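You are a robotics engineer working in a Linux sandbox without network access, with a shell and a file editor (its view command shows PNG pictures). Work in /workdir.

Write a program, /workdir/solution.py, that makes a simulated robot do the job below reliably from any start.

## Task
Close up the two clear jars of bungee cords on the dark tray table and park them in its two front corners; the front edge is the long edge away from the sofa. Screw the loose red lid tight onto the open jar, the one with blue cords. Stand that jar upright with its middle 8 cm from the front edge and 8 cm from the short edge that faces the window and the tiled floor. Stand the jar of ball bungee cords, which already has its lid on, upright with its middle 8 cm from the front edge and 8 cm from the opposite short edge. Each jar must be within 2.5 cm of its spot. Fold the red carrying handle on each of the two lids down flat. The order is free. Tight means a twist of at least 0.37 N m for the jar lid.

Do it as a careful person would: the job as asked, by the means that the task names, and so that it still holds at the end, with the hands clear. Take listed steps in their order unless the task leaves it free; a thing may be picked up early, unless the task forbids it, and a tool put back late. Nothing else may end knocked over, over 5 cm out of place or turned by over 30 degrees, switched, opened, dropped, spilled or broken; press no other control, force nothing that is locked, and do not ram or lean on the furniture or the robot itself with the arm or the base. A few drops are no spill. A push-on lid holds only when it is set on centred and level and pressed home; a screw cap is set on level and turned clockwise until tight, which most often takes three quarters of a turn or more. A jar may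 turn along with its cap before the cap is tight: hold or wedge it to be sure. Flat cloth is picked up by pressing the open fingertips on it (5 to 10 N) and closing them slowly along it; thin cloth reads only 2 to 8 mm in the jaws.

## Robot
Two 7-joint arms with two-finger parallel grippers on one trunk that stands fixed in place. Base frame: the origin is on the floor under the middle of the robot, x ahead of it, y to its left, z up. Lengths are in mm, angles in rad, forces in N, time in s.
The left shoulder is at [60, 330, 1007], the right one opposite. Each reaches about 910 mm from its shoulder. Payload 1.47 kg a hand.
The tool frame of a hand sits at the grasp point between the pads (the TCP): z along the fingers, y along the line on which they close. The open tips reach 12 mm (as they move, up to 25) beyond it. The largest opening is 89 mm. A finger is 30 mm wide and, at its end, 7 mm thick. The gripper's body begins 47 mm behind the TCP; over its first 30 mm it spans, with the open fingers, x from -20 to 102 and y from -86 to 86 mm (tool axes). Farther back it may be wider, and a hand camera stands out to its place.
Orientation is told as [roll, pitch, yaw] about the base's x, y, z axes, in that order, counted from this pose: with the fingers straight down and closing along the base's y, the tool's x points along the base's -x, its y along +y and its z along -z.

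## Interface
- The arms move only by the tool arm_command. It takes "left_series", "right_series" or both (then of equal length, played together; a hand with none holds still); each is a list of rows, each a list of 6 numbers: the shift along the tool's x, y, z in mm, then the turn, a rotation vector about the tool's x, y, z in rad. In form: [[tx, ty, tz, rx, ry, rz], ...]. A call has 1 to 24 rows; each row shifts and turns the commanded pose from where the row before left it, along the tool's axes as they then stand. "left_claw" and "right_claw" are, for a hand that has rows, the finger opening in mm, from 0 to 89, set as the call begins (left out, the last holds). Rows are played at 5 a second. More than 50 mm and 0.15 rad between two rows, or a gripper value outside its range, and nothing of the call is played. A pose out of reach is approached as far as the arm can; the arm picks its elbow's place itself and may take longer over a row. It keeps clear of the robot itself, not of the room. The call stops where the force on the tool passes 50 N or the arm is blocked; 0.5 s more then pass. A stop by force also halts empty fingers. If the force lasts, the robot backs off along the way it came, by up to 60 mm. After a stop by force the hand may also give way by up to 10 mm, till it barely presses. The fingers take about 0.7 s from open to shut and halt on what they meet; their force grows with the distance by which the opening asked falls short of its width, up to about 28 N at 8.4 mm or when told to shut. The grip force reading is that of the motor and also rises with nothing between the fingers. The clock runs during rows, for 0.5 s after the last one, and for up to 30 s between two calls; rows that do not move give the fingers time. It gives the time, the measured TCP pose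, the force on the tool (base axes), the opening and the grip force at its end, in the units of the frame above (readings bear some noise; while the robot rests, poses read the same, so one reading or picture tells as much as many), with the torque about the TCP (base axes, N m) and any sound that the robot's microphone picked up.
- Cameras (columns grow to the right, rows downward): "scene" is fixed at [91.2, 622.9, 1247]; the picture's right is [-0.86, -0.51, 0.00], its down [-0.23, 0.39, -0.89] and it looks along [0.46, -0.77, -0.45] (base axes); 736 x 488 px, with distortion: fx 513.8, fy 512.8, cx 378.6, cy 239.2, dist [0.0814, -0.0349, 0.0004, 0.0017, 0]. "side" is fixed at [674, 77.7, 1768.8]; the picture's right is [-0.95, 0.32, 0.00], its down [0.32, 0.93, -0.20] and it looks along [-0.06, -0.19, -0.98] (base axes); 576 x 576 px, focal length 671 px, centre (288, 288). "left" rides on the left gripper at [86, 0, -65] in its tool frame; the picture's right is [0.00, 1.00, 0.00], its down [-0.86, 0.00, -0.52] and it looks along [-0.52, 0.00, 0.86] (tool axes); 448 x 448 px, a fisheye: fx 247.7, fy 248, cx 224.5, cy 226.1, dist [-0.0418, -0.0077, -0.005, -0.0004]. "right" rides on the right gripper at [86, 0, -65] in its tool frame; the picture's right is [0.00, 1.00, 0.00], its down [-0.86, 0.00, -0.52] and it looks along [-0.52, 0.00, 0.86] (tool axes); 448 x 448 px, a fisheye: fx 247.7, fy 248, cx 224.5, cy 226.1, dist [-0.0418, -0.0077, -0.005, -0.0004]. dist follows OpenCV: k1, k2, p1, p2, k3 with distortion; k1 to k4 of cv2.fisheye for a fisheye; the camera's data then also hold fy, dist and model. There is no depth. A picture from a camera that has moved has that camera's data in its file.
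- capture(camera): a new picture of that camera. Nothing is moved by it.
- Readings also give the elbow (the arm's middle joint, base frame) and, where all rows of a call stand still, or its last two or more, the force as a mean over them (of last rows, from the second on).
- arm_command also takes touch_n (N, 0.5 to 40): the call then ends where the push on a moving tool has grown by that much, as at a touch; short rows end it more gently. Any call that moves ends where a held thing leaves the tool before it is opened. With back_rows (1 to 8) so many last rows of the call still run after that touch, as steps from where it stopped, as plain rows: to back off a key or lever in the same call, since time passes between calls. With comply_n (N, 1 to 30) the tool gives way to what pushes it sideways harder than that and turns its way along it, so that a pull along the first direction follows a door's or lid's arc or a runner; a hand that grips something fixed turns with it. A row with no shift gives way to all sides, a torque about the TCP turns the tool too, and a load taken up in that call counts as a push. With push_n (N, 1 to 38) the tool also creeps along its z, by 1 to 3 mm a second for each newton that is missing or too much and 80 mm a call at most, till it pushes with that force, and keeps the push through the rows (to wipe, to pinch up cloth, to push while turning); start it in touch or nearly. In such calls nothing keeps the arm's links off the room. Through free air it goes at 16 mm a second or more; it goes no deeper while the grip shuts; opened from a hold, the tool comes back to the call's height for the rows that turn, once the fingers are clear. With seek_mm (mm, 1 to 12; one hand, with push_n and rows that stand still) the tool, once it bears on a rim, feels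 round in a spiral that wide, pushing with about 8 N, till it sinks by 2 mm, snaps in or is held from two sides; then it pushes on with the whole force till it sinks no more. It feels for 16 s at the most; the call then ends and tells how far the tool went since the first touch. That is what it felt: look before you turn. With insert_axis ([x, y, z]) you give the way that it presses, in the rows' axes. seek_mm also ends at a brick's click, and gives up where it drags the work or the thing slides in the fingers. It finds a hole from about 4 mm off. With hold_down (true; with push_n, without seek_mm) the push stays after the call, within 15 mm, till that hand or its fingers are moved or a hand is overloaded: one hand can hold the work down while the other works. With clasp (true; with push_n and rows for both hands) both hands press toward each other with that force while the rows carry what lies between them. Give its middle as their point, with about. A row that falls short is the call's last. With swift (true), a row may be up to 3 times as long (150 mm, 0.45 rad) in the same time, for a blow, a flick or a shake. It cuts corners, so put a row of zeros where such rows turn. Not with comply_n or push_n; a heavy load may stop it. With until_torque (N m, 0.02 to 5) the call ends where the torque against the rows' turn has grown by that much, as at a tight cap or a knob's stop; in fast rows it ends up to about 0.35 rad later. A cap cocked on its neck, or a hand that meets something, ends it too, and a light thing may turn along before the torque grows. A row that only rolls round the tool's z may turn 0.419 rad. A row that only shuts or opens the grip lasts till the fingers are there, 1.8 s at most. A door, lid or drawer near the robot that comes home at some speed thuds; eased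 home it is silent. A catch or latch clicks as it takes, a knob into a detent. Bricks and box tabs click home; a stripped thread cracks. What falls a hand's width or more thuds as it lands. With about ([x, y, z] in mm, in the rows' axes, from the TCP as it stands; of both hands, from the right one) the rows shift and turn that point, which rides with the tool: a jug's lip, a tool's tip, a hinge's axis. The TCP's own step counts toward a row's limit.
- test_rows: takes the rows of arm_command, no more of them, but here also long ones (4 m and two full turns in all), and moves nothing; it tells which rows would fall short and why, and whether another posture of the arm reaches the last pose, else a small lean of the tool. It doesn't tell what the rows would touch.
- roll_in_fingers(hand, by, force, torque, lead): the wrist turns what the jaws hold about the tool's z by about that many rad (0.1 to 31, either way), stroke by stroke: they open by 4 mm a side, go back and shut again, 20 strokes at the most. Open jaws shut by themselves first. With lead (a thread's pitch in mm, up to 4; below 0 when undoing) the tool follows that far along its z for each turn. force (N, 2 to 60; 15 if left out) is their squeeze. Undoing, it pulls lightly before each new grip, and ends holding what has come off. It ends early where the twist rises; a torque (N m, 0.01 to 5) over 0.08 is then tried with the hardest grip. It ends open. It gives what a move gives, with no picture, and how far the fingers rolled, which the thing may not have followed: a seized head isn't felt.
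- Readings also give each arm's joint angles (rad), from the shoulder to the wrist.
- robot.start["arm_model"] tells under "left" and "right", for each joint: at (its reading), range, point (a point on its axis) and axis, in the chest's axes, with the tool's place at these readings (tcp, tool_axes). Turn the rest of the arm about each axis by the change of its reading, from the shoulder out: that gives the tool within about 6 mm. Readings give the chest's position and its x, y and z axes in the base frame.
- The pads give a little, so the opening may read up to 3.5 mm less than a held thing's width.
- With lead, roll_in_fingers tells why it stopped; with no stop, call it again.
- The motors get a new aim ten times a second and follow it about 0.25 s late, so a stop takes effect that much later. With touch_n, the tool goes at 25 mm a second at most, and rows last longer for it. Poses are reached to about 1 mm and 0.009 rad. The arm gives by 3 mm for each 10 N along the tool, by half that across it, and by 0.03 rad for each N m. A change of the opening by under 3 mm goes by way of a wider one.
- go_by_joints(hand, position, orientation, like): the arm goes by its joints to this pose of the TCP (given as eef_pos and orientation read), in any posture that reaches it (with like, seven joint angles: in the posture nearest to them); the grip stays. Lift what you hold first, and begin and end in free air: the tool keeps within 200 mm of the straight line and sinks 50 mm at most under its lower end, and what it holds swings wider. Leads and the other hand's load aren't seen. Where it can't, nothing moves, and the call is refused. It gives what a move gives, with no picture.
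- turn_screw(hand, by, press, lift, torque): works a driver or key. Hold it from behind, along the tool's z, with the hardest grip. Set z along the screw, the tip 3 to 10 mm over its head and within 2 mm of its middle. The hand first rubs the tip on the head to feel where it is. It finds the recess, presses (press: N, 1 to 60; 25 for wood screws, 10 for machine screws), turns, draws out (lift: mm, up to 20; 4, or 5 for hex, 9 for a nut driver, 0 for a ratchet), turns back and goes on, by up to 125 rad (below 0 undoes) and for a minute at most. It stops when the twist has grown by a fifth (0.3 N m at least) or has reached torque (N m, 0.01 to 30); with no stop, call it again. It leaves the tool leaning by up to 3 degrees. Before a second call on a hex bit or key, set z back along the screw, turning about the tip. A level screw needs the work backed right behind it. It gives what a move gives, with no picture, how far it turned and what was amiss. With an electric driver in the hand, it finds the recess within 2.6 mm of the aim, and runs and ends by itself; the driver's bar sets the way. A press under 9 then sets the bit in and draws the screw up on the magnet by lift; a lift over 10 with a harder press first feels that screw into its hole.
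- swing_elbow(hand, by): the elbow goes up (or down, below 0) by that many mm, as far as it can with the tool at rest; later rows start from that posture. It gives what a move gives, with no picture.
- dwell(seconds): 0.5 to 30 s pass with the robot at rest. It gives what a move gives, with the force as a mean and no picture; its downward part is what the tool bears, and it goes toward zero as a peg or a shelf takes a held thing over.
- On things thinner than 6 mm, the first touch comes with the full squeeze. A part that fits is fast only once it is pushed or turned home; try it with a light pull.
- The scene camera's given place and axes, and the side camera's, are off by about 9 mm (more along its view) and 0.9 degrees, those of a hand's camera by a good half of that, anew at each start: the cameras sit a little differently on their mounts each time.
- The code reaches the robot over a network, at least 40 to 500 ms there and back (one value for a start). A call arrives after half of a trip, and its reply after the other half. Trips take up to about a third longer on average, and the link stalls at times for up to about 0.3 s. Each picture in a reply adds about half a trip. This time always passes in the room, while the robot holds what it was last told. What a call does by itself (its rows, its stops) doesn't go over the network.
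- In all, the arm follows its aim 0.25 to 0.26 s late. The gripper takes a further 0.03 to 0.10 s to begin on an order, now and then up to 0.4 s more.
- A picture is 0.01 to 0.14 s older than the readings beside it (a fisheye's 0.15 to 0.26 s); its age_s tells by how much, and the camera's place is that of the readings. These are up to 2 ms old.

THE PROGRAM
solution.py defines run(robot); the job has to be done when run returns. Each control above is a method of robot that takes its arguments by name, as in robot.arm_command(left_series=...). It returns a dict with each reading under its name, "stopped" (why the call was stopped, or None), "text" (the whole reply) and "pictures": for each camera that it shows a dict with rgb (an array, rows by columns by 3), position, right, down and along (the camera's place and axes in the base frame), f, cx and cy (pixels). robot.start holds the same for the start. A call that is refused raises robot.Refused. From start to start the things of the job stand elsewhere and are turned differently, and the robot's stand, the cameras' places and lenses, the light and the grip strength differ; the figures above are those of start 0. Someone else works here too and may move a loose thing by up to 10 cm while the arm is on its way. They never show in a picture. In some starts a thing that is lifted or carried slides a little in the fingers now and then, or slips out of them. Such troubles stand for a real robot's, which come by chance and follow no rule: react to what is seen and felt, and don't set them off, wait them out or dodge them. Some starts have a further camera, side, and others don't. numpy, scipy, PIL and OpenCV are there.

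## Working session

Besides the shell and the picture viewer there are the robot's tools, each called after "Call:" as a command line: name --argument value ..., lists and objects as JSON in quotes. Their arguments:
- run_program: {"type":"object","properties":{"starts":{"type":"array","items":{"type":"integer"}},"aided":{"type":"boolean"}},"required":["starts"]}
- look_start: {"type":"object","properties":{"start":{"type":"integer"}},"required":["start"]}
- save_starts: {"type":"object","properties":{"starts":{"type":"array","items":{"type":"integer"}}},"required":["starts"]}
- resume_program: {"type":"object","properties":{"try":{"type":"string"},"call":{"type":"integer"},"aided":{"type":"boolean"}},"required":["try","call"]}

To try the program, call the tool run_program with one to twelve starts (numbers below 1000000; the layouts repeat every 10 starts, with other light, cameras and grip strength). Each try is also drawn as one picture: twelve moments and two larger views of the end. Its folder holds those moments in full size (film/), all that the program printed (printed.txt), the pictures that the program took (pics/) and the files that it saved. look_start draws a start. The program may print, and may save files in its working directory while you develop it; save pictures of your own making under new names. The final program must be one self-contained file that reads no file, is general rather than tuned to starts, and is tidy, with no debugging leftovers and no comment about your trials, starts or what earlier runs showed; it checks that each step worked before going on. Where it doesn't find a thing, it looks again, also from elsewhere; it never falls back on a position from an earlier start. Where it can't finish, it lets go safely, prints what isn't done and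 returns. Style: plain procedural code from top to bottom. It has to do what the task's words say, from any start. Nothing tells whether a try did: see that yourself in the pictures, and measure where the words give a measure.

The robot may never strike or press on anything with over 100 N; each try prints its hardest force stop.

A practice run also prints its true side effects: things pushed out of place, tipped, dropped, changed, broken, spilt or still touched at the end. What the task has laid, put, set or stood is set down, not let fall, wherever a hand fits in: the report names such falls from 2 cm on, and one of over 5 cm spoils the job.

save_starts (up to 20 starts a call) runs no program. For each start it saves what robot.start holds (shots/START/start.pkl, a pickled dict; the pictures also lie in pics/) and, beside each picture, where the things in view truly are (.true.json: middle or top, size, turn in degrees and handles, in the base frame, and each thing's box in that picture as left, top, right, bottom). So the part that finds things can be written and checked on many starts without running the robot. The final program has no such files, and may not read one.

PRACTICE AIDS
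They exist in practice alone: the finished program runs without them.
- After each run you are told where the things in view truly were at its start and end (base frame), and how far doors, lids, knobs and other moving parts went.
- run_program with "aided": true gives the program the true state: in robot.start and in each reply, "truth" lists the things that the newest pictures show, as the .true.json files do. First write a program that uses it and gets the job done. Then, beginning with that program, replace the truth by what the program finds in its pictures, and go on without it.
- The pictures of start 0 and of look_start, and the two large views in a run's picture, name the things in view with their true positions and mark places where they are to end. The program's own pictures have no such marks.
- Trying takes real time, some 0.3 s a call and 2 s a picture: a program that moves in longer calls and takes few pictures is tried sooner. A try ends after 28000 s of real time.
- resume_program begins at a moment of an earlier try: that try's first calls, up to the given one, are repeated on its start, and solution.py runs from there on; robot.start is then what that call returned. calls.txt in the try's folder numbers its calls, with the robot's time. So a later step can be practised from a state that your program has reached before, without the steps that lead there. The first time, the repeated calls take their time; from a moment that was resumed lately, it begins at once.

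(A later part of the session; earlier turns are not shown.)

```bash
cd /workdir/dev; ls; cat mk.sh; cat p1_core.py
```

```text
base.py
e1.py
e2.py
e3.py
e4.py
fix.pkl
h.py
lg.sh
load.py
mk.sh
mont.py
mounts.pkl
p1_core.py
p2_vision.py
p3_motion.py
p4_job.py
sm.py
t1.py
v017.py
vis0.py
x1.py
#!/bin/sh
cd /workdir/dev; cat "$@" > ../solution.py
"""Cap the open jar of bungee cords, fold both lid handles flat and park both jars.

One hand grips a jar from the side while the other looks from above, screws the
lid on and folds the handle. Lengths are in mm, angles in rad, forces in N.
"""
import warnings
from types import SimpleNamespace

import cv2
import numpy as np
from scipy.optimize import least_squares
from scipy.spatial.transform import Rotation

# The table and the things on it.
TABLE_HALF_DEPTH, TABLE_HALF_LENGTH, TABLE_CHAMFER = 205.0, 296.0, 92.0
JAR_RADIUS, JAR_HEIGHT = 35.5, 215.0
SHOULDER_RADIUS, SHOULDER_HEIGHT = 34.6, 192.0
LID_RADIUS, LID_SKIRT, LID_HEIGHT = 38.0, 19.0, 22.0
LID_SEAT = 197.0                # foot of a tight lid over the foot of its jar
HINGE_HEIGHT, HANDLE_RADIUS, HANDLE_TOP = 21.0, 31.0, 55.0
THREAD_PITCH = 4.0

UP = np.array([0.0, 0.0, 1.0])


def heading(angle):
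    return np.array([np.cos(angle), np.sin(angle), 0.0])


def circle(count):
    return np.array([heading(a) for a in np.arange(count) * 2 * np.pi / count])


def raised(xy, z):
    xy = np.asarray(xy, float)[..., :2]
    return np.concatenate([xy, np.zeros(xy.shape[:-1] + (1,)) + np.asarray(z, float)[..., None]], -1)


def apart(a, b):
    return np.linalg.norm(np.asarray(a)[..., :2] - np.asarray(b)[..., :2], axis=-1)


def turn(vector):
    return cv2.Rodrigues(np.asarray(vector, float))[0]


def grid(xs, ys):
    return np.stack(np.meshgrid(xs, ys, indexing="ij"), -1).reshape(-1, 2)


def on_table(table, local):
    """Base-frame points for (toward the back, toward the left) on the table top."""
    return raised(local, 0) @ turn(UP * table[3]).T + table[:3]


def inside_table(table, points):
    """How far each point lies inside the outline of the table top."""
    x, y, _ = np.moveaxis(np.abs((raised(points, 0) - table[:3]) @ turn(UP * table[3])), -1, 0)
    x, y = TABLE_HALF_DEPTH - x, TABLE_HALF_LENGTH - y
    return np.minimum(np.minimum(x, y), (x + y - TABLE_CHAMFER) / np.sqrt(2))
```

```bash
cd /workdir/dev; cat p2_vision.py
```

```text
# ---------------------------------------------------------------- hand cameras

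def make_view(picture, mount):
    """A fisheye picture with its camera moved by the mounting error (shift, turn)."""
    axes = np.array([picture["right"], picture["down"], picture["along"]], float).T
    return SimpleNamespace(
        rgb=np.asarray(picture["rgb"]), dist=np.array(picture["dist"], float),
        focal=np.array([picture["f"], picture.get("fy", picture["f"])]),
        centre=np.array([picture["cx"], picture["cy"]]),
        at=np.array(picture["position"], float) + axes @ mount[:3], axes=axes @ turn(mount[3:]))


def lens_gain(view, angle):
    return 1 + sum(k * angle ** (2 * i + 2) for i, k in enumerate(view.dist))


def project(view, points):
    p = (points - view.at) @ view.axes
    off = np.hypot(p[..., 0], p[..., 1]) + 1e-9
    angle = np.minimum(np.arctan2(off, p[..., 2]), 1.5)
    return p[..., :2] * (angle * lens_gain(view, angle) / off)[..., None] * view.focal + view.centre


def lens_rays(view, pixels):
    m = (np.asarray(pixels, float) - view.centre) / view.focal
    angle = bent = np.linalg.norm(m, axis=-1) + 1e-9
    for _ in range(6):
        angle = np.minimum(bent / lens_gain(view, angle), 1.45)
    return np.concatenate([m * (np.sin(angle) / bent)[..., None], np.cos(angle)[..., None]], -1)


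def pixel_rays(view):
    rows, columns = view.rgb.shape[:2]
    return lens_rays(view, np.dstack(np.meshgrid(np.arange(columns), np.arange(rows)))) @ view.axes.T


def at_height(view, rays, z):
    return view.at + rays * ((z - view.at[2]) / np.minimum(rays[..., 2], -1e-3))[..., None]


def sample(view, image, points):
    """The values of a one-channel image where the points show; 0 outside it."""
    pixels = project(view, points).astype(np.float32)
    flat = pixels.reshape(-1, 2)
    sheet = np.resize(flat, (len(flat) // 1000 + 1, 1000, 2))
    values = cv2.remap(image.astype(np.float32), sheet, None, cv2.INTER_LINEAR)
    return values.ravel()[:len(flat)].reshape(pixels.shape[:-1])


def blur(image, sigma):
    return cv2.GaussianBlur(image.astype(np.float32), (0, 0), sigma)


def log_grey(view):
    return np.log(cv2.cvtColor(view.rgb, cv2.COLOR_RGB2GRAY).astype(np.float32) + 8)


def free_pixels(view, balls):
    """The pixels that lie in the lens's field and are not covered by the robot."""
    rays = pixel_rays(view)
    along = rays @ view.axes
    free = (along[..., 2] > 0.55) & (along[..., 1] < 0.75 * along[..., 2])
    for ball in balls:
        to = ball[:3] - view.at
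        if to @ to > 1.5 * ball[3] ** 2:
            free &= rays @ to < np.sqrt(to @ to - ball[3] ** 2)
    return free


def off_axis(view, rays, xy, low, high):
    """How near each ray passes to an upright axis between two heights."""
    a, b = at_height(view, rays, low)[..., :2] - xy[:2], at_height(view, rays, high)[..., :2] - xy[:2]
    share = np.clip((a * (a - b)).sum(-1) / (((a - b) ** 2).sum(-1) + 1e-9), 0, 1)
    return np.linalg.norm(a + share[..., None] * (b - a), axis=-1)


def fit_mount(pictures):
    """The mounting error that lets the sight lines of matched features meet."""
    sift = cv2.SIFT_create(contrastThreshold=0.015)
    features, pairs = [], []
    for picture in pictures:
        view = make_view(picture, np.zeros(6))
        grey = 255 * (cv2.cvtColor(view.rgb, cv2.COLOR_RGB2GRAY) / 255) ** 0.7
        keys, marks = sift.detectAndCompute(grey.astype(np.uint8), None)
        features.append((lens_rays(view, np.array([k.pt for k in keys]) - 0.25), marks))
    for i, (rays_i, marks_i) in enumerate(features):
        for j, (rays_j, marks_j) in enumerate(features[:i]):
            matches = [m for m, second in cv2.BFMatcher().knnMatch(marks_i, marks_j, k=2)
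                       if m.distance < 0.75 * second.distance]
            a, b = rays_i[[m.queryIdx for m in matches]], rays_j[[m.trainIdx for m in matches]]
            good = (np.linalg.norm(a - b, axis=1) > 0.02) & (a[:, 2] > 0.5) & (b[:, 2] > 0.5)
            pairs.append((i, j, a[good], b[good]))
    spread = np.array([4, 4, 8, 0.008, 0.008, 0.008])

    def misses(mount):
        views = [make_view(picture, mount) for picture in pictures]
        out = [0.2 * mount / spread]
        for i, j, a, b in pairs:
            a, b = a @ views[i].axes.T, b @ views[j].axes.T
            base = views[i].at - views[j].at
            across_a, across_b = np.cross(base, a), np.cross(base, b)
            size = np.sqrt((across_a ** 2 + across_b ** 2).sum(1)) + 1e-9
            out.append(views[i].focal[0] * (across_a * b).sum(1) / size)
        return np.concatenate(out)

    mount = np.zeros(6)
    for scale in (3, 1, 0.3):
        mount = least_squares(misses, mount, loss="cauchy", f_scale=scale, x_scale=spread).x
    return mount


# ---------------------------------------------------------------- finding things

def table_outline():
    """Points along the edge of the table top and their outward directions."""
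    a, b, c = TABLE_HALF_DEPTH, TABLE_HALF_LENGTH, TABLE_CHAMFER
    corners = np.array([[a, b - c], [a - c, b], [c - a, b], [-a, b - c]])
    corners = np.vstack([corners, -corners])
    points, outward = [], []
    for start, end in zip(corners, np.roll(corners, -1, 0)):
        length = np.linalg.norm(end - start)
        for share in np.linspace(0.12, 0.88, int(length / 25)):
            points.append(start + share * (end - start))
            outward.append(np.array([end[1] - start[1], start[0] - end[0]]) / length)
    return np.array(points), np.array(outward)


def find_table(views, guess=None, height_known=False):
    """The middle of the table top and its yaw, as the outline that is dark inside."""
    points, outward = table_outline()
    greys = [log_grey(view) for view in views]

    def best(places, heights, yaws, band):
        found = []
        for z in heights:
            for yaw in yaws:
                edge = [on_table(np.array([0, 0, z, yaw]), points + side * band * outward)
                        + raised(places, 0)[:, None] for side in (1, -1)]
                score = sum(np.clip(sample(v, g, edge[0]) - sample(v, g, edge[1]), -0.7, 0.7)
                            * sample(v, v.free, edge[1]) for v, g in zip(views, greys)).mean(1)
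                found.append((score.max() / len(views), np.r_[places[score.argmax()], z, yaw]))
        return max(found, key=lambda f: f[0])

    table = guess
    if table is None:
        table = best(grid(np.arange(500, 901, 25), np.arange(-300, 301, 25)),
                     np.arange(590, 731, 35), np.arange(-0.45, 0.46, 0.15), 25)[1]
    for band in (20, 12, 7, 4, 2.5):
        steps = np.arange(-2, 3) * band / 2
        heights = table[2:3] if height_known else table[2] + steps
        score, table = best(table[:2] + grid(steps, steps), heights, table[3] + steps / 250, band)
    return table if score > 0.1 else None


def tiled_side(views, table):
    """+1 if the blue-grey tiles lie beyond the table's left short edge, else -1."""
    blueness = []
    for side in (1, -1):
        floor = raised(on_table(table, grid(np.arange(-500, -99, 25), side * np.arange(500, 901, 25))), 0)
        tints = [sample(v, np.log((v.rgb[..., 2] + 8.0) / (v.rgb[..., 0] + 8.0)), floor)
                 [sample(v, v.free, floor) > 0.9] for v in views]
        blueness.append(np.median(np.concatenate(tints + [[-0.5]])))
    return 1 if blueness[0] >= blueness[1] else -1


def redness(view):
    red, green, blue = np.moveaxis(view.rgb.astype(np.float32), -1, 0)
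    return red - 1.3 * green - 0.3 * blue - 0.8 * np.abs(green - blue)


def find_lids(view, table):
    """Red lids over the table: (foot of the lid, whether it is on a jar, quality)."""
    red = redness(view)
    count, labels, stats, _ = cv2.connectedComponentsWithStats((red > 25).astype(np.uint8))
    lids = []
    for label in 1 + np.flatnonzero(stats[1:, cv2.CC_STAT_AREA] > 120):
        near = cv2.dilate((labels == label).astype(np.uint8), np.ones((7, 7), np.uint8))
        fine = cv2.resize(red * near, None, fx=3, fy=3) > 0.3 * np.percentile(red[labels == label], 80)
        contours = cv2.findContours(fine.astype(np.uint8), cv2.RETR_EXTERNAL, cv2.CHAIN_APPROX_NONE)[0]
        pixels = (max(contours, key=len)[::3, 0] - 1) / 3
        rays = lens_rays(view, pixels) @ view.axes.T
        if rays[:, 2].max() > -0.1:
            continue
        fits = []
        for height in (0, LID_SEAT):
            foot = table[2] + height
            start = at_height(view, rays, foot + LID_SKIRT / 2).mean(0)[:2]
            if inside_table(table, start) < 0 or view.at[2] < foot + 40:
                continue

            def misses(xy):
                return off_axis(view, rays, xy, foot + 1, foot + LID_SKIRT - 2) - LID_RADIUS

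            xy = least_squares(misses, start, loss="cauchy", f_scale=1.0).x
            slack = 1.2 + np.linalg.norm(raised(xy, foot) - view.at) / view.focal[0]
            bearing = at_height(view, rays[np.abs(misses(xy)) < slack], foot + LID_SKIRT / 2)[:, :2] - xy
            sectors = np.unique((np.arctan2(bearing[:, 1], bearing[:, 0]) // (np.pi / 12)))
            fits.append((raised(xy, foot), height > 0, len(sectors) / 24))
        lids += [fit for fit in sorted(fits, key=lambda f: -f[2])[:1] if fit[2] > 0.55]
    return sorted(lids, key=lambda lid: -lid[2])


def gather_lids(views, table):
    """The lids that several views agree on, and by how much they lie above their assumed heights."""
    seen = [(foot, view.at) for view in views for foot, _, _ in find_lids(view, table)]
    lids, slopes, scatter = [], [np.zeros((1, 2))], [np.zeros((1, 2))]
    while seen:
        feet, cameras = (np.array(part) for part in zip(*seen))
        near = np.linalg.norm(feet[:, None] - feet, axis=-1) < 25
        group = near[near.sum(1).argmax()]
        seen = [one for one, used in zip(seen, group) if not used]
        if group.sum() > 1:
            feet, sights = feet[group], cameras[group] - feet[group]
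            slope = sights[:, :2] / sights[:, 2:]
            lids.append(np.median(feet, 0))
            slopes.append(slope - slope.mean(0))
            scatter.append(feet[:, :2] - feet[:, :2].mean(0))
    slopes, scatter = np.vstack(slopes), np.vstack(scatter)
    return lids, -(slopes * scatter).sum() / ((slopes ** 2).sum() + 0.02)


def speckle(view):
    """Fine colour contrast, 0 on the smooth table top and 1 on the cords."""
    colours = np.log(view.rgb.astype(np.float32) + 20)
    contrast = blur(np.abs(blur(colours, 0.8) - blur(colours, 2.5)).max(-1), 1.5)
    return np.clip((contrast - 0.025) / 0.04, 0, 1)


def locate_open_jar(views, table, lids):
    """Likely places of the open jar, best first: a speckled column in every view."""
    places = on_table(table, grid(np.arange(-200, 201, 6), np.arange(-294, 295, 6)))
    places = places[inside_table(table, places) > 25]
    for lid in lids:
        places = places[apart(places, lid) > 65]
    column = np.array([30 * spoke + z * UP for spoke in circle(8) for z in (8, 40, 75, 110, 145)])
    seen, speckled = [], []
    for view in views:
        rays = pixel_rays(view)
        usable = view.free & (inside_table(table, at_height(view, rays, table[2])) > 16)
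        for lid in lids:
            usable &= off_axis(view, rays, lid, table[2], lid[2] + 40) > LID_RADIUS + 6
        seen.append(sample(view, usable, places[:, None] + column).sum(1))
        speckled.append(sample(view, speckle(view) * usable, places[:, None] + column).sum(1))
    score = np.log((np.array(speckled) + 1.5) / (np.array(seen) + 5) + 0.05).mean(0)
    found = []
    while len(found) < 3:
        near = apart(places, places[score.argmax()]) < 50
        found.append(places[near & (score > score.max() - 0.08)].mean(0))
        score[near] = -np.inf
    return found


def find_mouth(view, table, guess, reach=30):
    """The open jar from above, by the thin bright circle of its shoulder around the cords."""
    grey = log_grey(view)
    ring = circle(96)
    step = 0.5
    side = np.arange(-reach - 42, reach + 42.1, step)
    z = table[2] + SHOULDER_HEIGHT
    plan = blur(sample(view, grey, raised(guess[:2] + grid(side, side), z)).reshape(len(side), -1), 0.8)
    shifts = len(side) - 2 * int(42 / step)

    def shifted(offset):
        return cv2.getRectSubPix(plan, (shifts, shifts), tuple((len(side) - 1) / 2 + offset[1::-1] / step))

    lines = np.zeros((5, shifts, shifts), np.float32)
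    for spoke in ring:
        rings = np.array([shifted((SHOULDER_RADIUS + 0.55 * n) * spoke) for n in range(-6, 7)])
        inner, middle, outer = rings[:5], rings[4:9], rings[8:]
        lines += np.clip((middle - np.maximum(inner, outer)) / 0.05, 0, 1) * (np.abs(inner - outer) < 0.25)
    line = np.max([blur(line / len(ring), 0.8) for line in lines], 0).ravel()
    offsets = grid(*[(np.arange(shifts) - (shifts - 1) / 2) * step] * 2)
    places = raised(guess[:2] + offsets, table[2])
    top = np.argsort(-line)[:400]
    cords = sample(view, speckle(view), places[top, None] + 22 * circle(24) + 165 * UP).mean(1)
    best = np.argmax(line[top] * (cords > 0.7))
    return places[top[best]], line[top[best]], cords[best]




def find_handle(views, hinge):
    """The way a handle leans and its angle, from the red arch beyond the lid's outline.

    The angle is 0 where no arch shows.
    """
    options = grid(np.arange(72) * np.pi / 36, np.radians(np.arange(10, 91, 5)))
    along = np.linspace(0.1, np.pi - 0.1, 31)[:, None]
    arches = hinge + HANDLE_RADIUS * np.array([
        np.cos(along) * heading(toward + np.pi / 2)
        + np.sin(along) * (np.cos(angle) * heading(toward) + np.sin(angle) * UP) for toward, angle in options])
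    arches = np.array([arches + rise * UP for rise in (-2.5, 0, 2.5)])
    score = 0
    for view in views:
        rays = pixel_rays(view)
        beyond = ((off_axis(view, rays, hinge, hinge[2] - HINGE_HEIGHT, hinge[2] - 3) > LID_RADIUS + 2.5)
                  & (off_axis(view, rays, hinge, hinge[2] - 3, hinge[2] + 3) > HANDLE_RADIUS + 6))
        red = blur((redness(view) > 14) & beyond, 3.0) / (blur(beyond, 3.0) + 1e-3)
        score = score + sample(view, beyond * (np.minimum(red, 0.7) - 0.25) / 0.45, arches).sum(-1)
    toward, angle = options[score.max(0).argmax()]
    return toward, angle if score.max() > 4 else 0.0
```

```bash
cd /workdir/dev; cat p3_motion.py; cat h.py
```

```text
# ---------------------------------------------------------------- the arms

OTHER = {"left": "right", "right": "left"}
LEFTWARD = {"left": 1, "right": -1}
FINGERS_DOWN = np.diag([-1.0, 1.0, -1.0])
STILL = [0.0] * 6
OPEN, SHUT = 89.0, 0.0
OPEN_TIPS, SHUT_TIPS = 12.3, 24.5       # how far the fingertips reach beyond the TCP
CRUISE = 295.0                          # TCP over the table when it crosses over the things
ALOFT = 312.0                           # whole gripper over the table for a move by the joints

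# Balls (x, y, z, radius) that cover a gripper with open fingers, in its tool frame.
HAND_BALLS = np.array([[x, side * y, z, radius] for side in (1, -1) for x, y, z, radius in (
    (0, 48, -1, 17), (0, 54, -28, 22), (0, 62, -64, 26), (0, 25, -70, 28),
    (42, 12, -70, 26), (80, 10, -68, 25), (0, 10, -115, 42), (0, 0, -170, 48))], float)


class Setback(Exception):
    """A step did not work: the robot lets go, looks again and takes it up anew."""


def order(job, control, **arguments):
    """Calls a control, keeps its readings and tells why it stopped early, if it did."""
    try:
        job.now = getattr(job.robot, control)(**arguments)
    except job.robot.Refused as refusal:
        raise Setback(f"{control} was refused: {refusal}")
    return job.now["stopped"]


def reading(job, hand, name):
    return np.array(job.now[f"{hand}_{name}"], float)


def tool(job, hand):
    turned = Rotation.from_euler("xyz", reading(job, hand, "orientation")).as_matrix()
    return reading(job, hand, "eef_pos"), turned @ FINGERS_DOWN


def aim(azimuth, tilt, roll=np.pi):
    """Tool axes with the fingers leaning from straight down toward an azimuth.

    With a roll of pi the camera is on the far, upper side; with 0 it is below.
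    """
    return turn(UP * azimuth) @ turn([0, -tilt, 0]) @ FINGERS_DOWN @ turn(UP * roll)


def shoulder(job, hand):
    return np.array(job.now["chest position"]) + job.model[hand]["point"][0]


def bearing(job, hand, point):
    x, y, _ = raised(point, 0) - shoulder(job, hand)
    return np.arctan2(y, x)


def chain(job, hand, angles):
    """TCP, tool axes, joint points and joint axes for each row of joint angles."""
    model = job.model[hand]
    axes = np.tile(np.array(job.now["chest axes"], float).T, (len(angles), 1, 1))
    origin = np.array(job.now["chest position"], float)
    points, spins = [], []
    for point, axis, change in zip(np.array(model["point"]), np.array(model["axis"]), (angles - model["at"]).T):
        points.append(axes @ point + origin)
        spins.append(axes @ axis)
        axes = axes @ Rotation.from_rotvec(np.outer(change, axis)).as_matrix()
        origin = points[-1] - axes @ point
    return (axes @ model["tcp"] + origin, axes @ np.array(model["tool_axes"]).T,
            np.stack(points, 1), np.stack(spins, 1))


def solve(job, hand, places, axes, angles, rounds):
    """Joint angles near the given ones for each pose, and whether they reach it."""
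    low, high = np.array(job.model[hand]["range"]).T
    for _ in range(rounds):
        tcp, tool_axes, points, spins = chain(job, hand, angles)
        twist = Rotation.from_matrix(axes @ tool_axes.transpose(0, 2, 1)).as_rotvec()
        error = np.hstack([(places - tcp) / 300, twist])
        jacobian = np.concatenate([np.cross(spins, tcp[:, None] - points) / 300, spins], 2)
        normal = jacobian.transpose(0, 2, 1) @ jacobian + 2e-3 * np.eye(6)
        step = (jacobian @ np.linalg.solve(normal, error[..., None]))[..., 0]
        step /= np.maximum(1, np.abs(step).max(1, keepdims=True) / 0.4)
        angles = np.clip(angles + step, low + 0.08, high - 0.08)
    return angles, np.abs(error).max(1) < 3e-3


def arm_balls(job, hand, angles, load=np.zeros((0, 4))):
    """Balls that cover the forearm, the gripper and its load, for each row of joint angles."""
    tcp, axes, points, _ = chain(job, hand, angles)
    own = np.vstack([HAND_BALLS, load])
    links = [points[:, 3] + share * (points[:, 4] - points[:, 3]) for share in np.linspace(0, 1, 6)]
    centres = np.concatenate([np.stack(links + [points[:, 6]], 1),
                              own[:, :3] @ axes.transpose(0, 2, 1) + tcp[:, None]], 1)
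    radii = np.r_[[52.0] * 7, own[:, 3]]
    return np.concatenate([centres, np.broadcast_to(radii[:, None], centres.shape[:2] + (1,))], 2)


def present_balls(job, hand):
    return arm_balls(job, hand, reading(job, hand, "joint angles")[None])[0]


def awkwardness(job, hand, angles, target, load):
    """A cost for each posture: joints near their ends, things or the other arm near."""
    low, high = np.array(job.model[hand]["range"]).T
    cost = 8 * (np.maximum(0, 0.55 - np.minimum(angles - low, high - angles)) ** 2).sum(1)
    cost += 0.3 * angles[:, 2] ** 2 + 0.1 * angles[:, 4] ** 2
    balls = arm_balls(job, hand, angles, load)
    for thing in job.things:
        if thing is not target and thing is not job.held[hand] and thing.at is not None:
            gap = (np.hypot(np.maximum(0, apart(balls, thing.at) - LID_RADIUS),
                            np.maximum(0, balls[..., 2] - job.table[2] - thing.height)) - balls[..., 3]).min(1)
            cost += np.where(gap < 5, np.inf, (np.maximum(0, 35 - gap) / 15) ** 2)
    other = present_balls(job, OTHER[hand])
    gap = (np.linalg.norm(balls[:, :, None, :3] - other[:, :3], axis=-1) - balls[..., 3:] - other[:, 3]).min((1, 2))
    return cost + np.where(gap < -10, np.inf, (np.maximum(0, 30 - gap) / 20) ** 2)


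def best_way(job, hand, ways, costs, afresh=False, target=None, load=np.zeros((0, 4))):
    """The best of several ways, each a list of poses joined by straight moves.

    They begin from the arm's present posture or, afresh, in any posture. The result has
    the way's index, its cost (infinite if none can be gone) and the posture it begins in.
    """
    if afresh:
        seeds = [(n, [-LEFTWARD[hand] * bearing(job, hand, way[0][0] - 250 * way[0][1][:, 2]) - 0.7 * swing,
                      0.7, swing, 1.6, 0, 0.5, roll])
                 for n, way in enumerate(ways) for swing in (0, -0.7, 0.7) for roll in (0, -2.4, 2.4)]
    else:
        seeds = [(n, reading(job, hand, "joint angles")) for n in range(len(ways))]
    index, angles = (np.array(part) for part in zip(*seeds))
    lead = [] if afresh else [tool(job, hand)]
    places, axes = (np.array([[pose[part] for pose in lead + way] for way in ways])[index] for part in (0, 1))
    first, reached = solve(job, hand, places[:, 0], axes[:, 0], angles, 40 if afresh else 1)
    angles, cost = first, np.zeros(len(index))
    if afresh:
        cost = np.where(reached, awkwardness(job, hand, first, target, load), np.inf)
    for k in range(1, places.shape[1]):
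        shift = places[:, k] - places[:, k - 1]
        twist = Rotation.from_matrix(axes[:, k - 1].transpose(0, 2, 1) @ axes[:, k]).as_rotvec()
        steps = int(max(np.linalg.norm(shift, axis=1).max() / 35, np.linalg.norm(twist, axis=1).max() / 0.25)) + 1
        for share in np.arange(1, steps + 1) / steps:
            live = np.isfinite(cost)
            if live.any():
                angles = angles.copy()
                angles[live], reached = solve(
                    job, hand, (places[:, k - 1] + share * shift)[live],
                    (axes[:, k - 1] @ Rotation.from_rotvec(share * twist).as_matrix())[live], angles[live], 7)
                here = np.where(reached, awkwardness(job, hand, angles[live], target, load), np.inf)
                cost[live] = np.maximum(cost[live], here)
    cost = cost + np.asarray(costs)[index]
    best = cost.argmin()
    return SimpleNamespace(index=index[best], way=ways[index[best]], cost=cost[best], posture=first[best])


def play(job, hand, rows, claw=None, **options):
    if claw is not None:
        options[f"{hand}_claw"] = claw
    for first in range(0, len(rows), 24):
        stopped = order(job, "arm_command", **{f"{hand}_series": rows[first:first + 24]}, **options)
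        if stopped:
            return stopped
    return None


def glide(job, hand, way, step=40.0, **options):
    """Straight moves through the poses; tells why they stopped early, if they did."""
    place, axes = tool(job, hand)
    rows = []
    for next_place, next_axes in way:
        twist = Rotation.from_matrix(axes.T @ next_axes).as_rotvec()
        count = int(max(np.linalg.norm(next_place - place) / step, np.linalg.norm(twist) / 0.13)) + 1
        for n in range(count):
            shift = (axes @ turn(twist * n / count)).T @ (next_place - place)
            rows.append((np.r_[shift, twist] / count).tolist())
        place, axes = next_place, next_axes
    return play(job, hand, rows, **options)


def missed_by(job, hand, pose):
    place, axes = tool(job, hand)
    return max(np.linalg.norm(place - pose[0]), 120 * Rotation.from_matrix(axes.T @ pose[1]).magnitude())


def move(job, hand, way, within=8.0, step=40.0, **options):
    """Goes along a way through free air and makes sure that the hand has arrived."""
    for attempt in range(4):
        stopped = glide(job, hand, way[-1:] if attempt else way, step, **options)
        miss = missed_by(job, hand, way[-1])
        if stopped or miss > 40:
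            raise Setback(f"the {hand} hand was held up on its way ({stopped or 'out of reach'})")
        if miss < within:
            return
    if miss > within + 4:
        raise Setback(f"the {hand} hand does not reach its pose")


def shifted(pose, shift):
    return pose[0] + shift, pose[1]


def lifted(job, pose, height):
    return raised(pose[0], max(pose[0][2], job.table[2] + height)), pose[1]


def set_fingers(job, hand, opening):
    if abs(reading(job, hand, "grip_width") - opening) > 1.5:
        play(job, hand, [STILL] * 5, claw=opening)
    return float(reading(job, hand, "grip_width"))


def rise(job, hand, height):
    """Lifts the hand till all of it is this high over the table, drawing it in where it must."""
    balls = present_balls(job, hand)[7:]
    lacking = job.table[2] + height - (balls[:, 2] - balls[:, 3]).min()
    if lacking > 0:
        pose = tool(job, hand)
        below = [thing for thing in job.things if thing.at is not None and apart(thing.at, pose[0]) < 45]
        inward = -heading(bearing(job, hand, pose[0]))
        pulls = [(low, high) for low in (0, 30) for high in range(low, 201, 30)]
        ways = [[shifted(pose, low * inward + min(lacking, 65) * UP),
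                 shifted(pose, high * inward + (lacking + 8) * UP)] for low, high in pulls]
        plan = best_way(job, hand, ways, [low / 5 + high / 60 for low, high in pulls], target=(below or [None])[0])
        move(job, hand, plan.way, within=25, step=30.0)


def hop(job, hand, pose, posture):
    """Goes by the joints to a pose high over the table."""
    rise(job, hand, ALOFT)
    with warnings.catch_warnings():
        warnings.simplefilter("ignore")
        orientation = Rotation.from_matrix(pose[1] @ FINGERS_DOWN).as_euler("xyz")
    stopped = order(job, "go_by_joints", hand=hand, position=pose[0].tolist(),
                    orientation=orientation.tolist(), like=posture.tolist())
    if stopped or missed_by(job, hand, pose) > 25:
        raise Setback(f"the {hand} arm did not get to its new posture ({stopped})")


def hop_to_best(job, hand, poses, costs):
    plan = best_way(job, hand, [[pose] for pose in poses], costs, afresh=True)
    if not np.isfinite(plan.cost):
        raise Setback(f"the {hand} arm has no posture for the next pose")
    hop(job, hand, plan.way[0], plan.posture)


def park(job, hand):
    """Takes the hand out to its own side, high and clear of the table."""
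    place = raised(shoulder(job, hand) + [390, 120 * LEFTWARD[hand], 0], job.table[2] + 420)
    pose = place, aim(0.3 * LEFTWARD[hand], 0.54)
    if missed_by(job, hand, pose) > 30:
        hop_to_best(job, hand, [pose], [0])


def travel(job, hand, ways, costs, **options):
    """Crosses over the things to the first pose of the best of the ways; returns that way."""
    rise(job, hand, CRUISE - 25)
    for _ in range(2):
        plan = best_way(job, hand, [[lifted(job, way[0], CRUISE)] + way for way in ways], costs, **options)
        if np.isfinite(plan.cost):
            move(job, hand, plan.way[:2], step=30.0 if job.held[hand] else 45.0)
            return plan.way[1:]
        if job.held[hand]:
            break
        park(job, hand)
    raise Setback(f"the {hand} hand finds no clear way")


# ================= dev harness
import pickle, functools, time, os
np.set_printoptions(precision=1, suppress=True, linewidth=200)
H = SimpleNamespace(T={}, log=open("log.txt", "w"), depth=0, views=[], n=0, calls=0, job=None)
def L(*a):
    print("  " * H.depth + " ".join(str(x) for x in a), file=H.log); H.log.flush()
def tr():
    T = H.T; out = []
    for n, k, key in (("blue", "blue-cord bungee jar", "centre"), ("ball", "ball bungee jar", "centre"), ("bh", "blue-cord bungee jar handle", "pivot")):
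        if k in T: out.append("%s%s" % (n, np.array(T[k][key], float)))
    return " ".join(out)
class Spy:
    def __init__(s, r): s.r = r; s.start = r.start; s.Refused = r.Refused; s.note(r.start)
    def note(s, rep):
        for t in rep.get("truth") or []: H.T[t["name"]] = t
    def __getattr__(s, name):
        def f(**kw):
            H.calls += 1
            try: rep = getattr(s.r, name)(**kw)
            except s.r.Refused as e:
                L("#%d" % H.calls, name, "REFUSED", e); raise
            s.note(rep)
            if name == "capture":
                H.n += 1
                L("#%d" % H.calls, "cap", H.n, kw["camera"], tr())
                H.views.append(dict(n=H.n, hand=kw["camera"], pic=rep["pictures"][kw["camera"]], truth=dict(H.T), now={k: v for k, v in H.job.now.items() if k not in ("pictures", "arm_model")}, mount=H.job.mount[kw["camera"]], stack=list(H.stack), table=H.job.table))
            elif name != "dwell":
                h = kw.get("hand") or ("left" if "left_series" in kw else "right")
                o = {k: v for k, v in kw.items() if k not in ("left_series", "right_series", "position", "orientation", "like", "hand")}
                snd = [l for l in rep["text"].split("\n") if "sound" in l.lower() or "hear" in l.lower()]
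                L("#%d" % H.calls, "t%.0f" % rep["time"], name[:3], h[0], len(kw.get(h + "_series", [])), o or "", rep[h + "_eef_pos"], "F", rep[h + "_wrist_force"], "Tz", rep[h + "_wrist_torque"][2], "w", rep[h + "_grip_width"], "q", np.array(rep[h + "_joint angles"]), rep["stopped"] or "", *snd)
            return rep
        return f
H.stack = []
def traced(fn):
    @functools.wraps(fn)
    def g(*a, **k):
        L(">", fn.__name__, *[getattr(x, "name", x) for x in a[1:] if isinstance(x, (str, float)) or hasattr(x, "name")])
        H.depth += 1; H.stack.append(fn.__name__)
        try:
            r = fn(*a, **k)
            if fn.__name__ in ("measure", "see_handle", "push_handle", "find_mouth", "lid_in_hand"): L("=", r)
            if fn.__name__ == "survey": L("table", a[0].table, [t.at for t in a[0].things], tr())
            return r
        except Setback as e:
            L("!!", e); raise
        finally:
            H.depth -= 1; H.stack.pop()
    return g
for _n in "survey sight measure find_mouth grip_jar carry_jar hold_for_work let_go grip_lid put_lid_down seat_lid tighten_lid see_handle push_handle fold_handle park_jar clear_hands lid_in_hand".split():
    if _n in globals(): globals()[_n] = traced(globals()[_n])
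if "find_handle" not in globals():
    def find_handle(views, hinge):
        t = min((t for n, t in H.T.items() if "handle" in n), key=lambda t: apart(np.array(t["pivot"]), hinge))
        L(t)
        f = np.cross(UP, t["axis"]); H.k = getattr(H, "k", 0) + 1
        return np.arctan2(f[1], f[0]) + (np.pi if H.k == 1 else 0), 1.57 if H.k % 2 else 0
_run, _new = run, new_job
def new_job(robot):
    H.job = _new(robot); return H.job
def run(robot):
    t = time.process_time()
    try: _run(Spy(robot))
    finally:
        pickle.dump(H.views, open("views.pkl", "wb"))
        print("calls", H.calls, "pics", H.n, "t %.0f" % H.job.now["time"], "cpu %.0f" % (time.process_time() - t))
```

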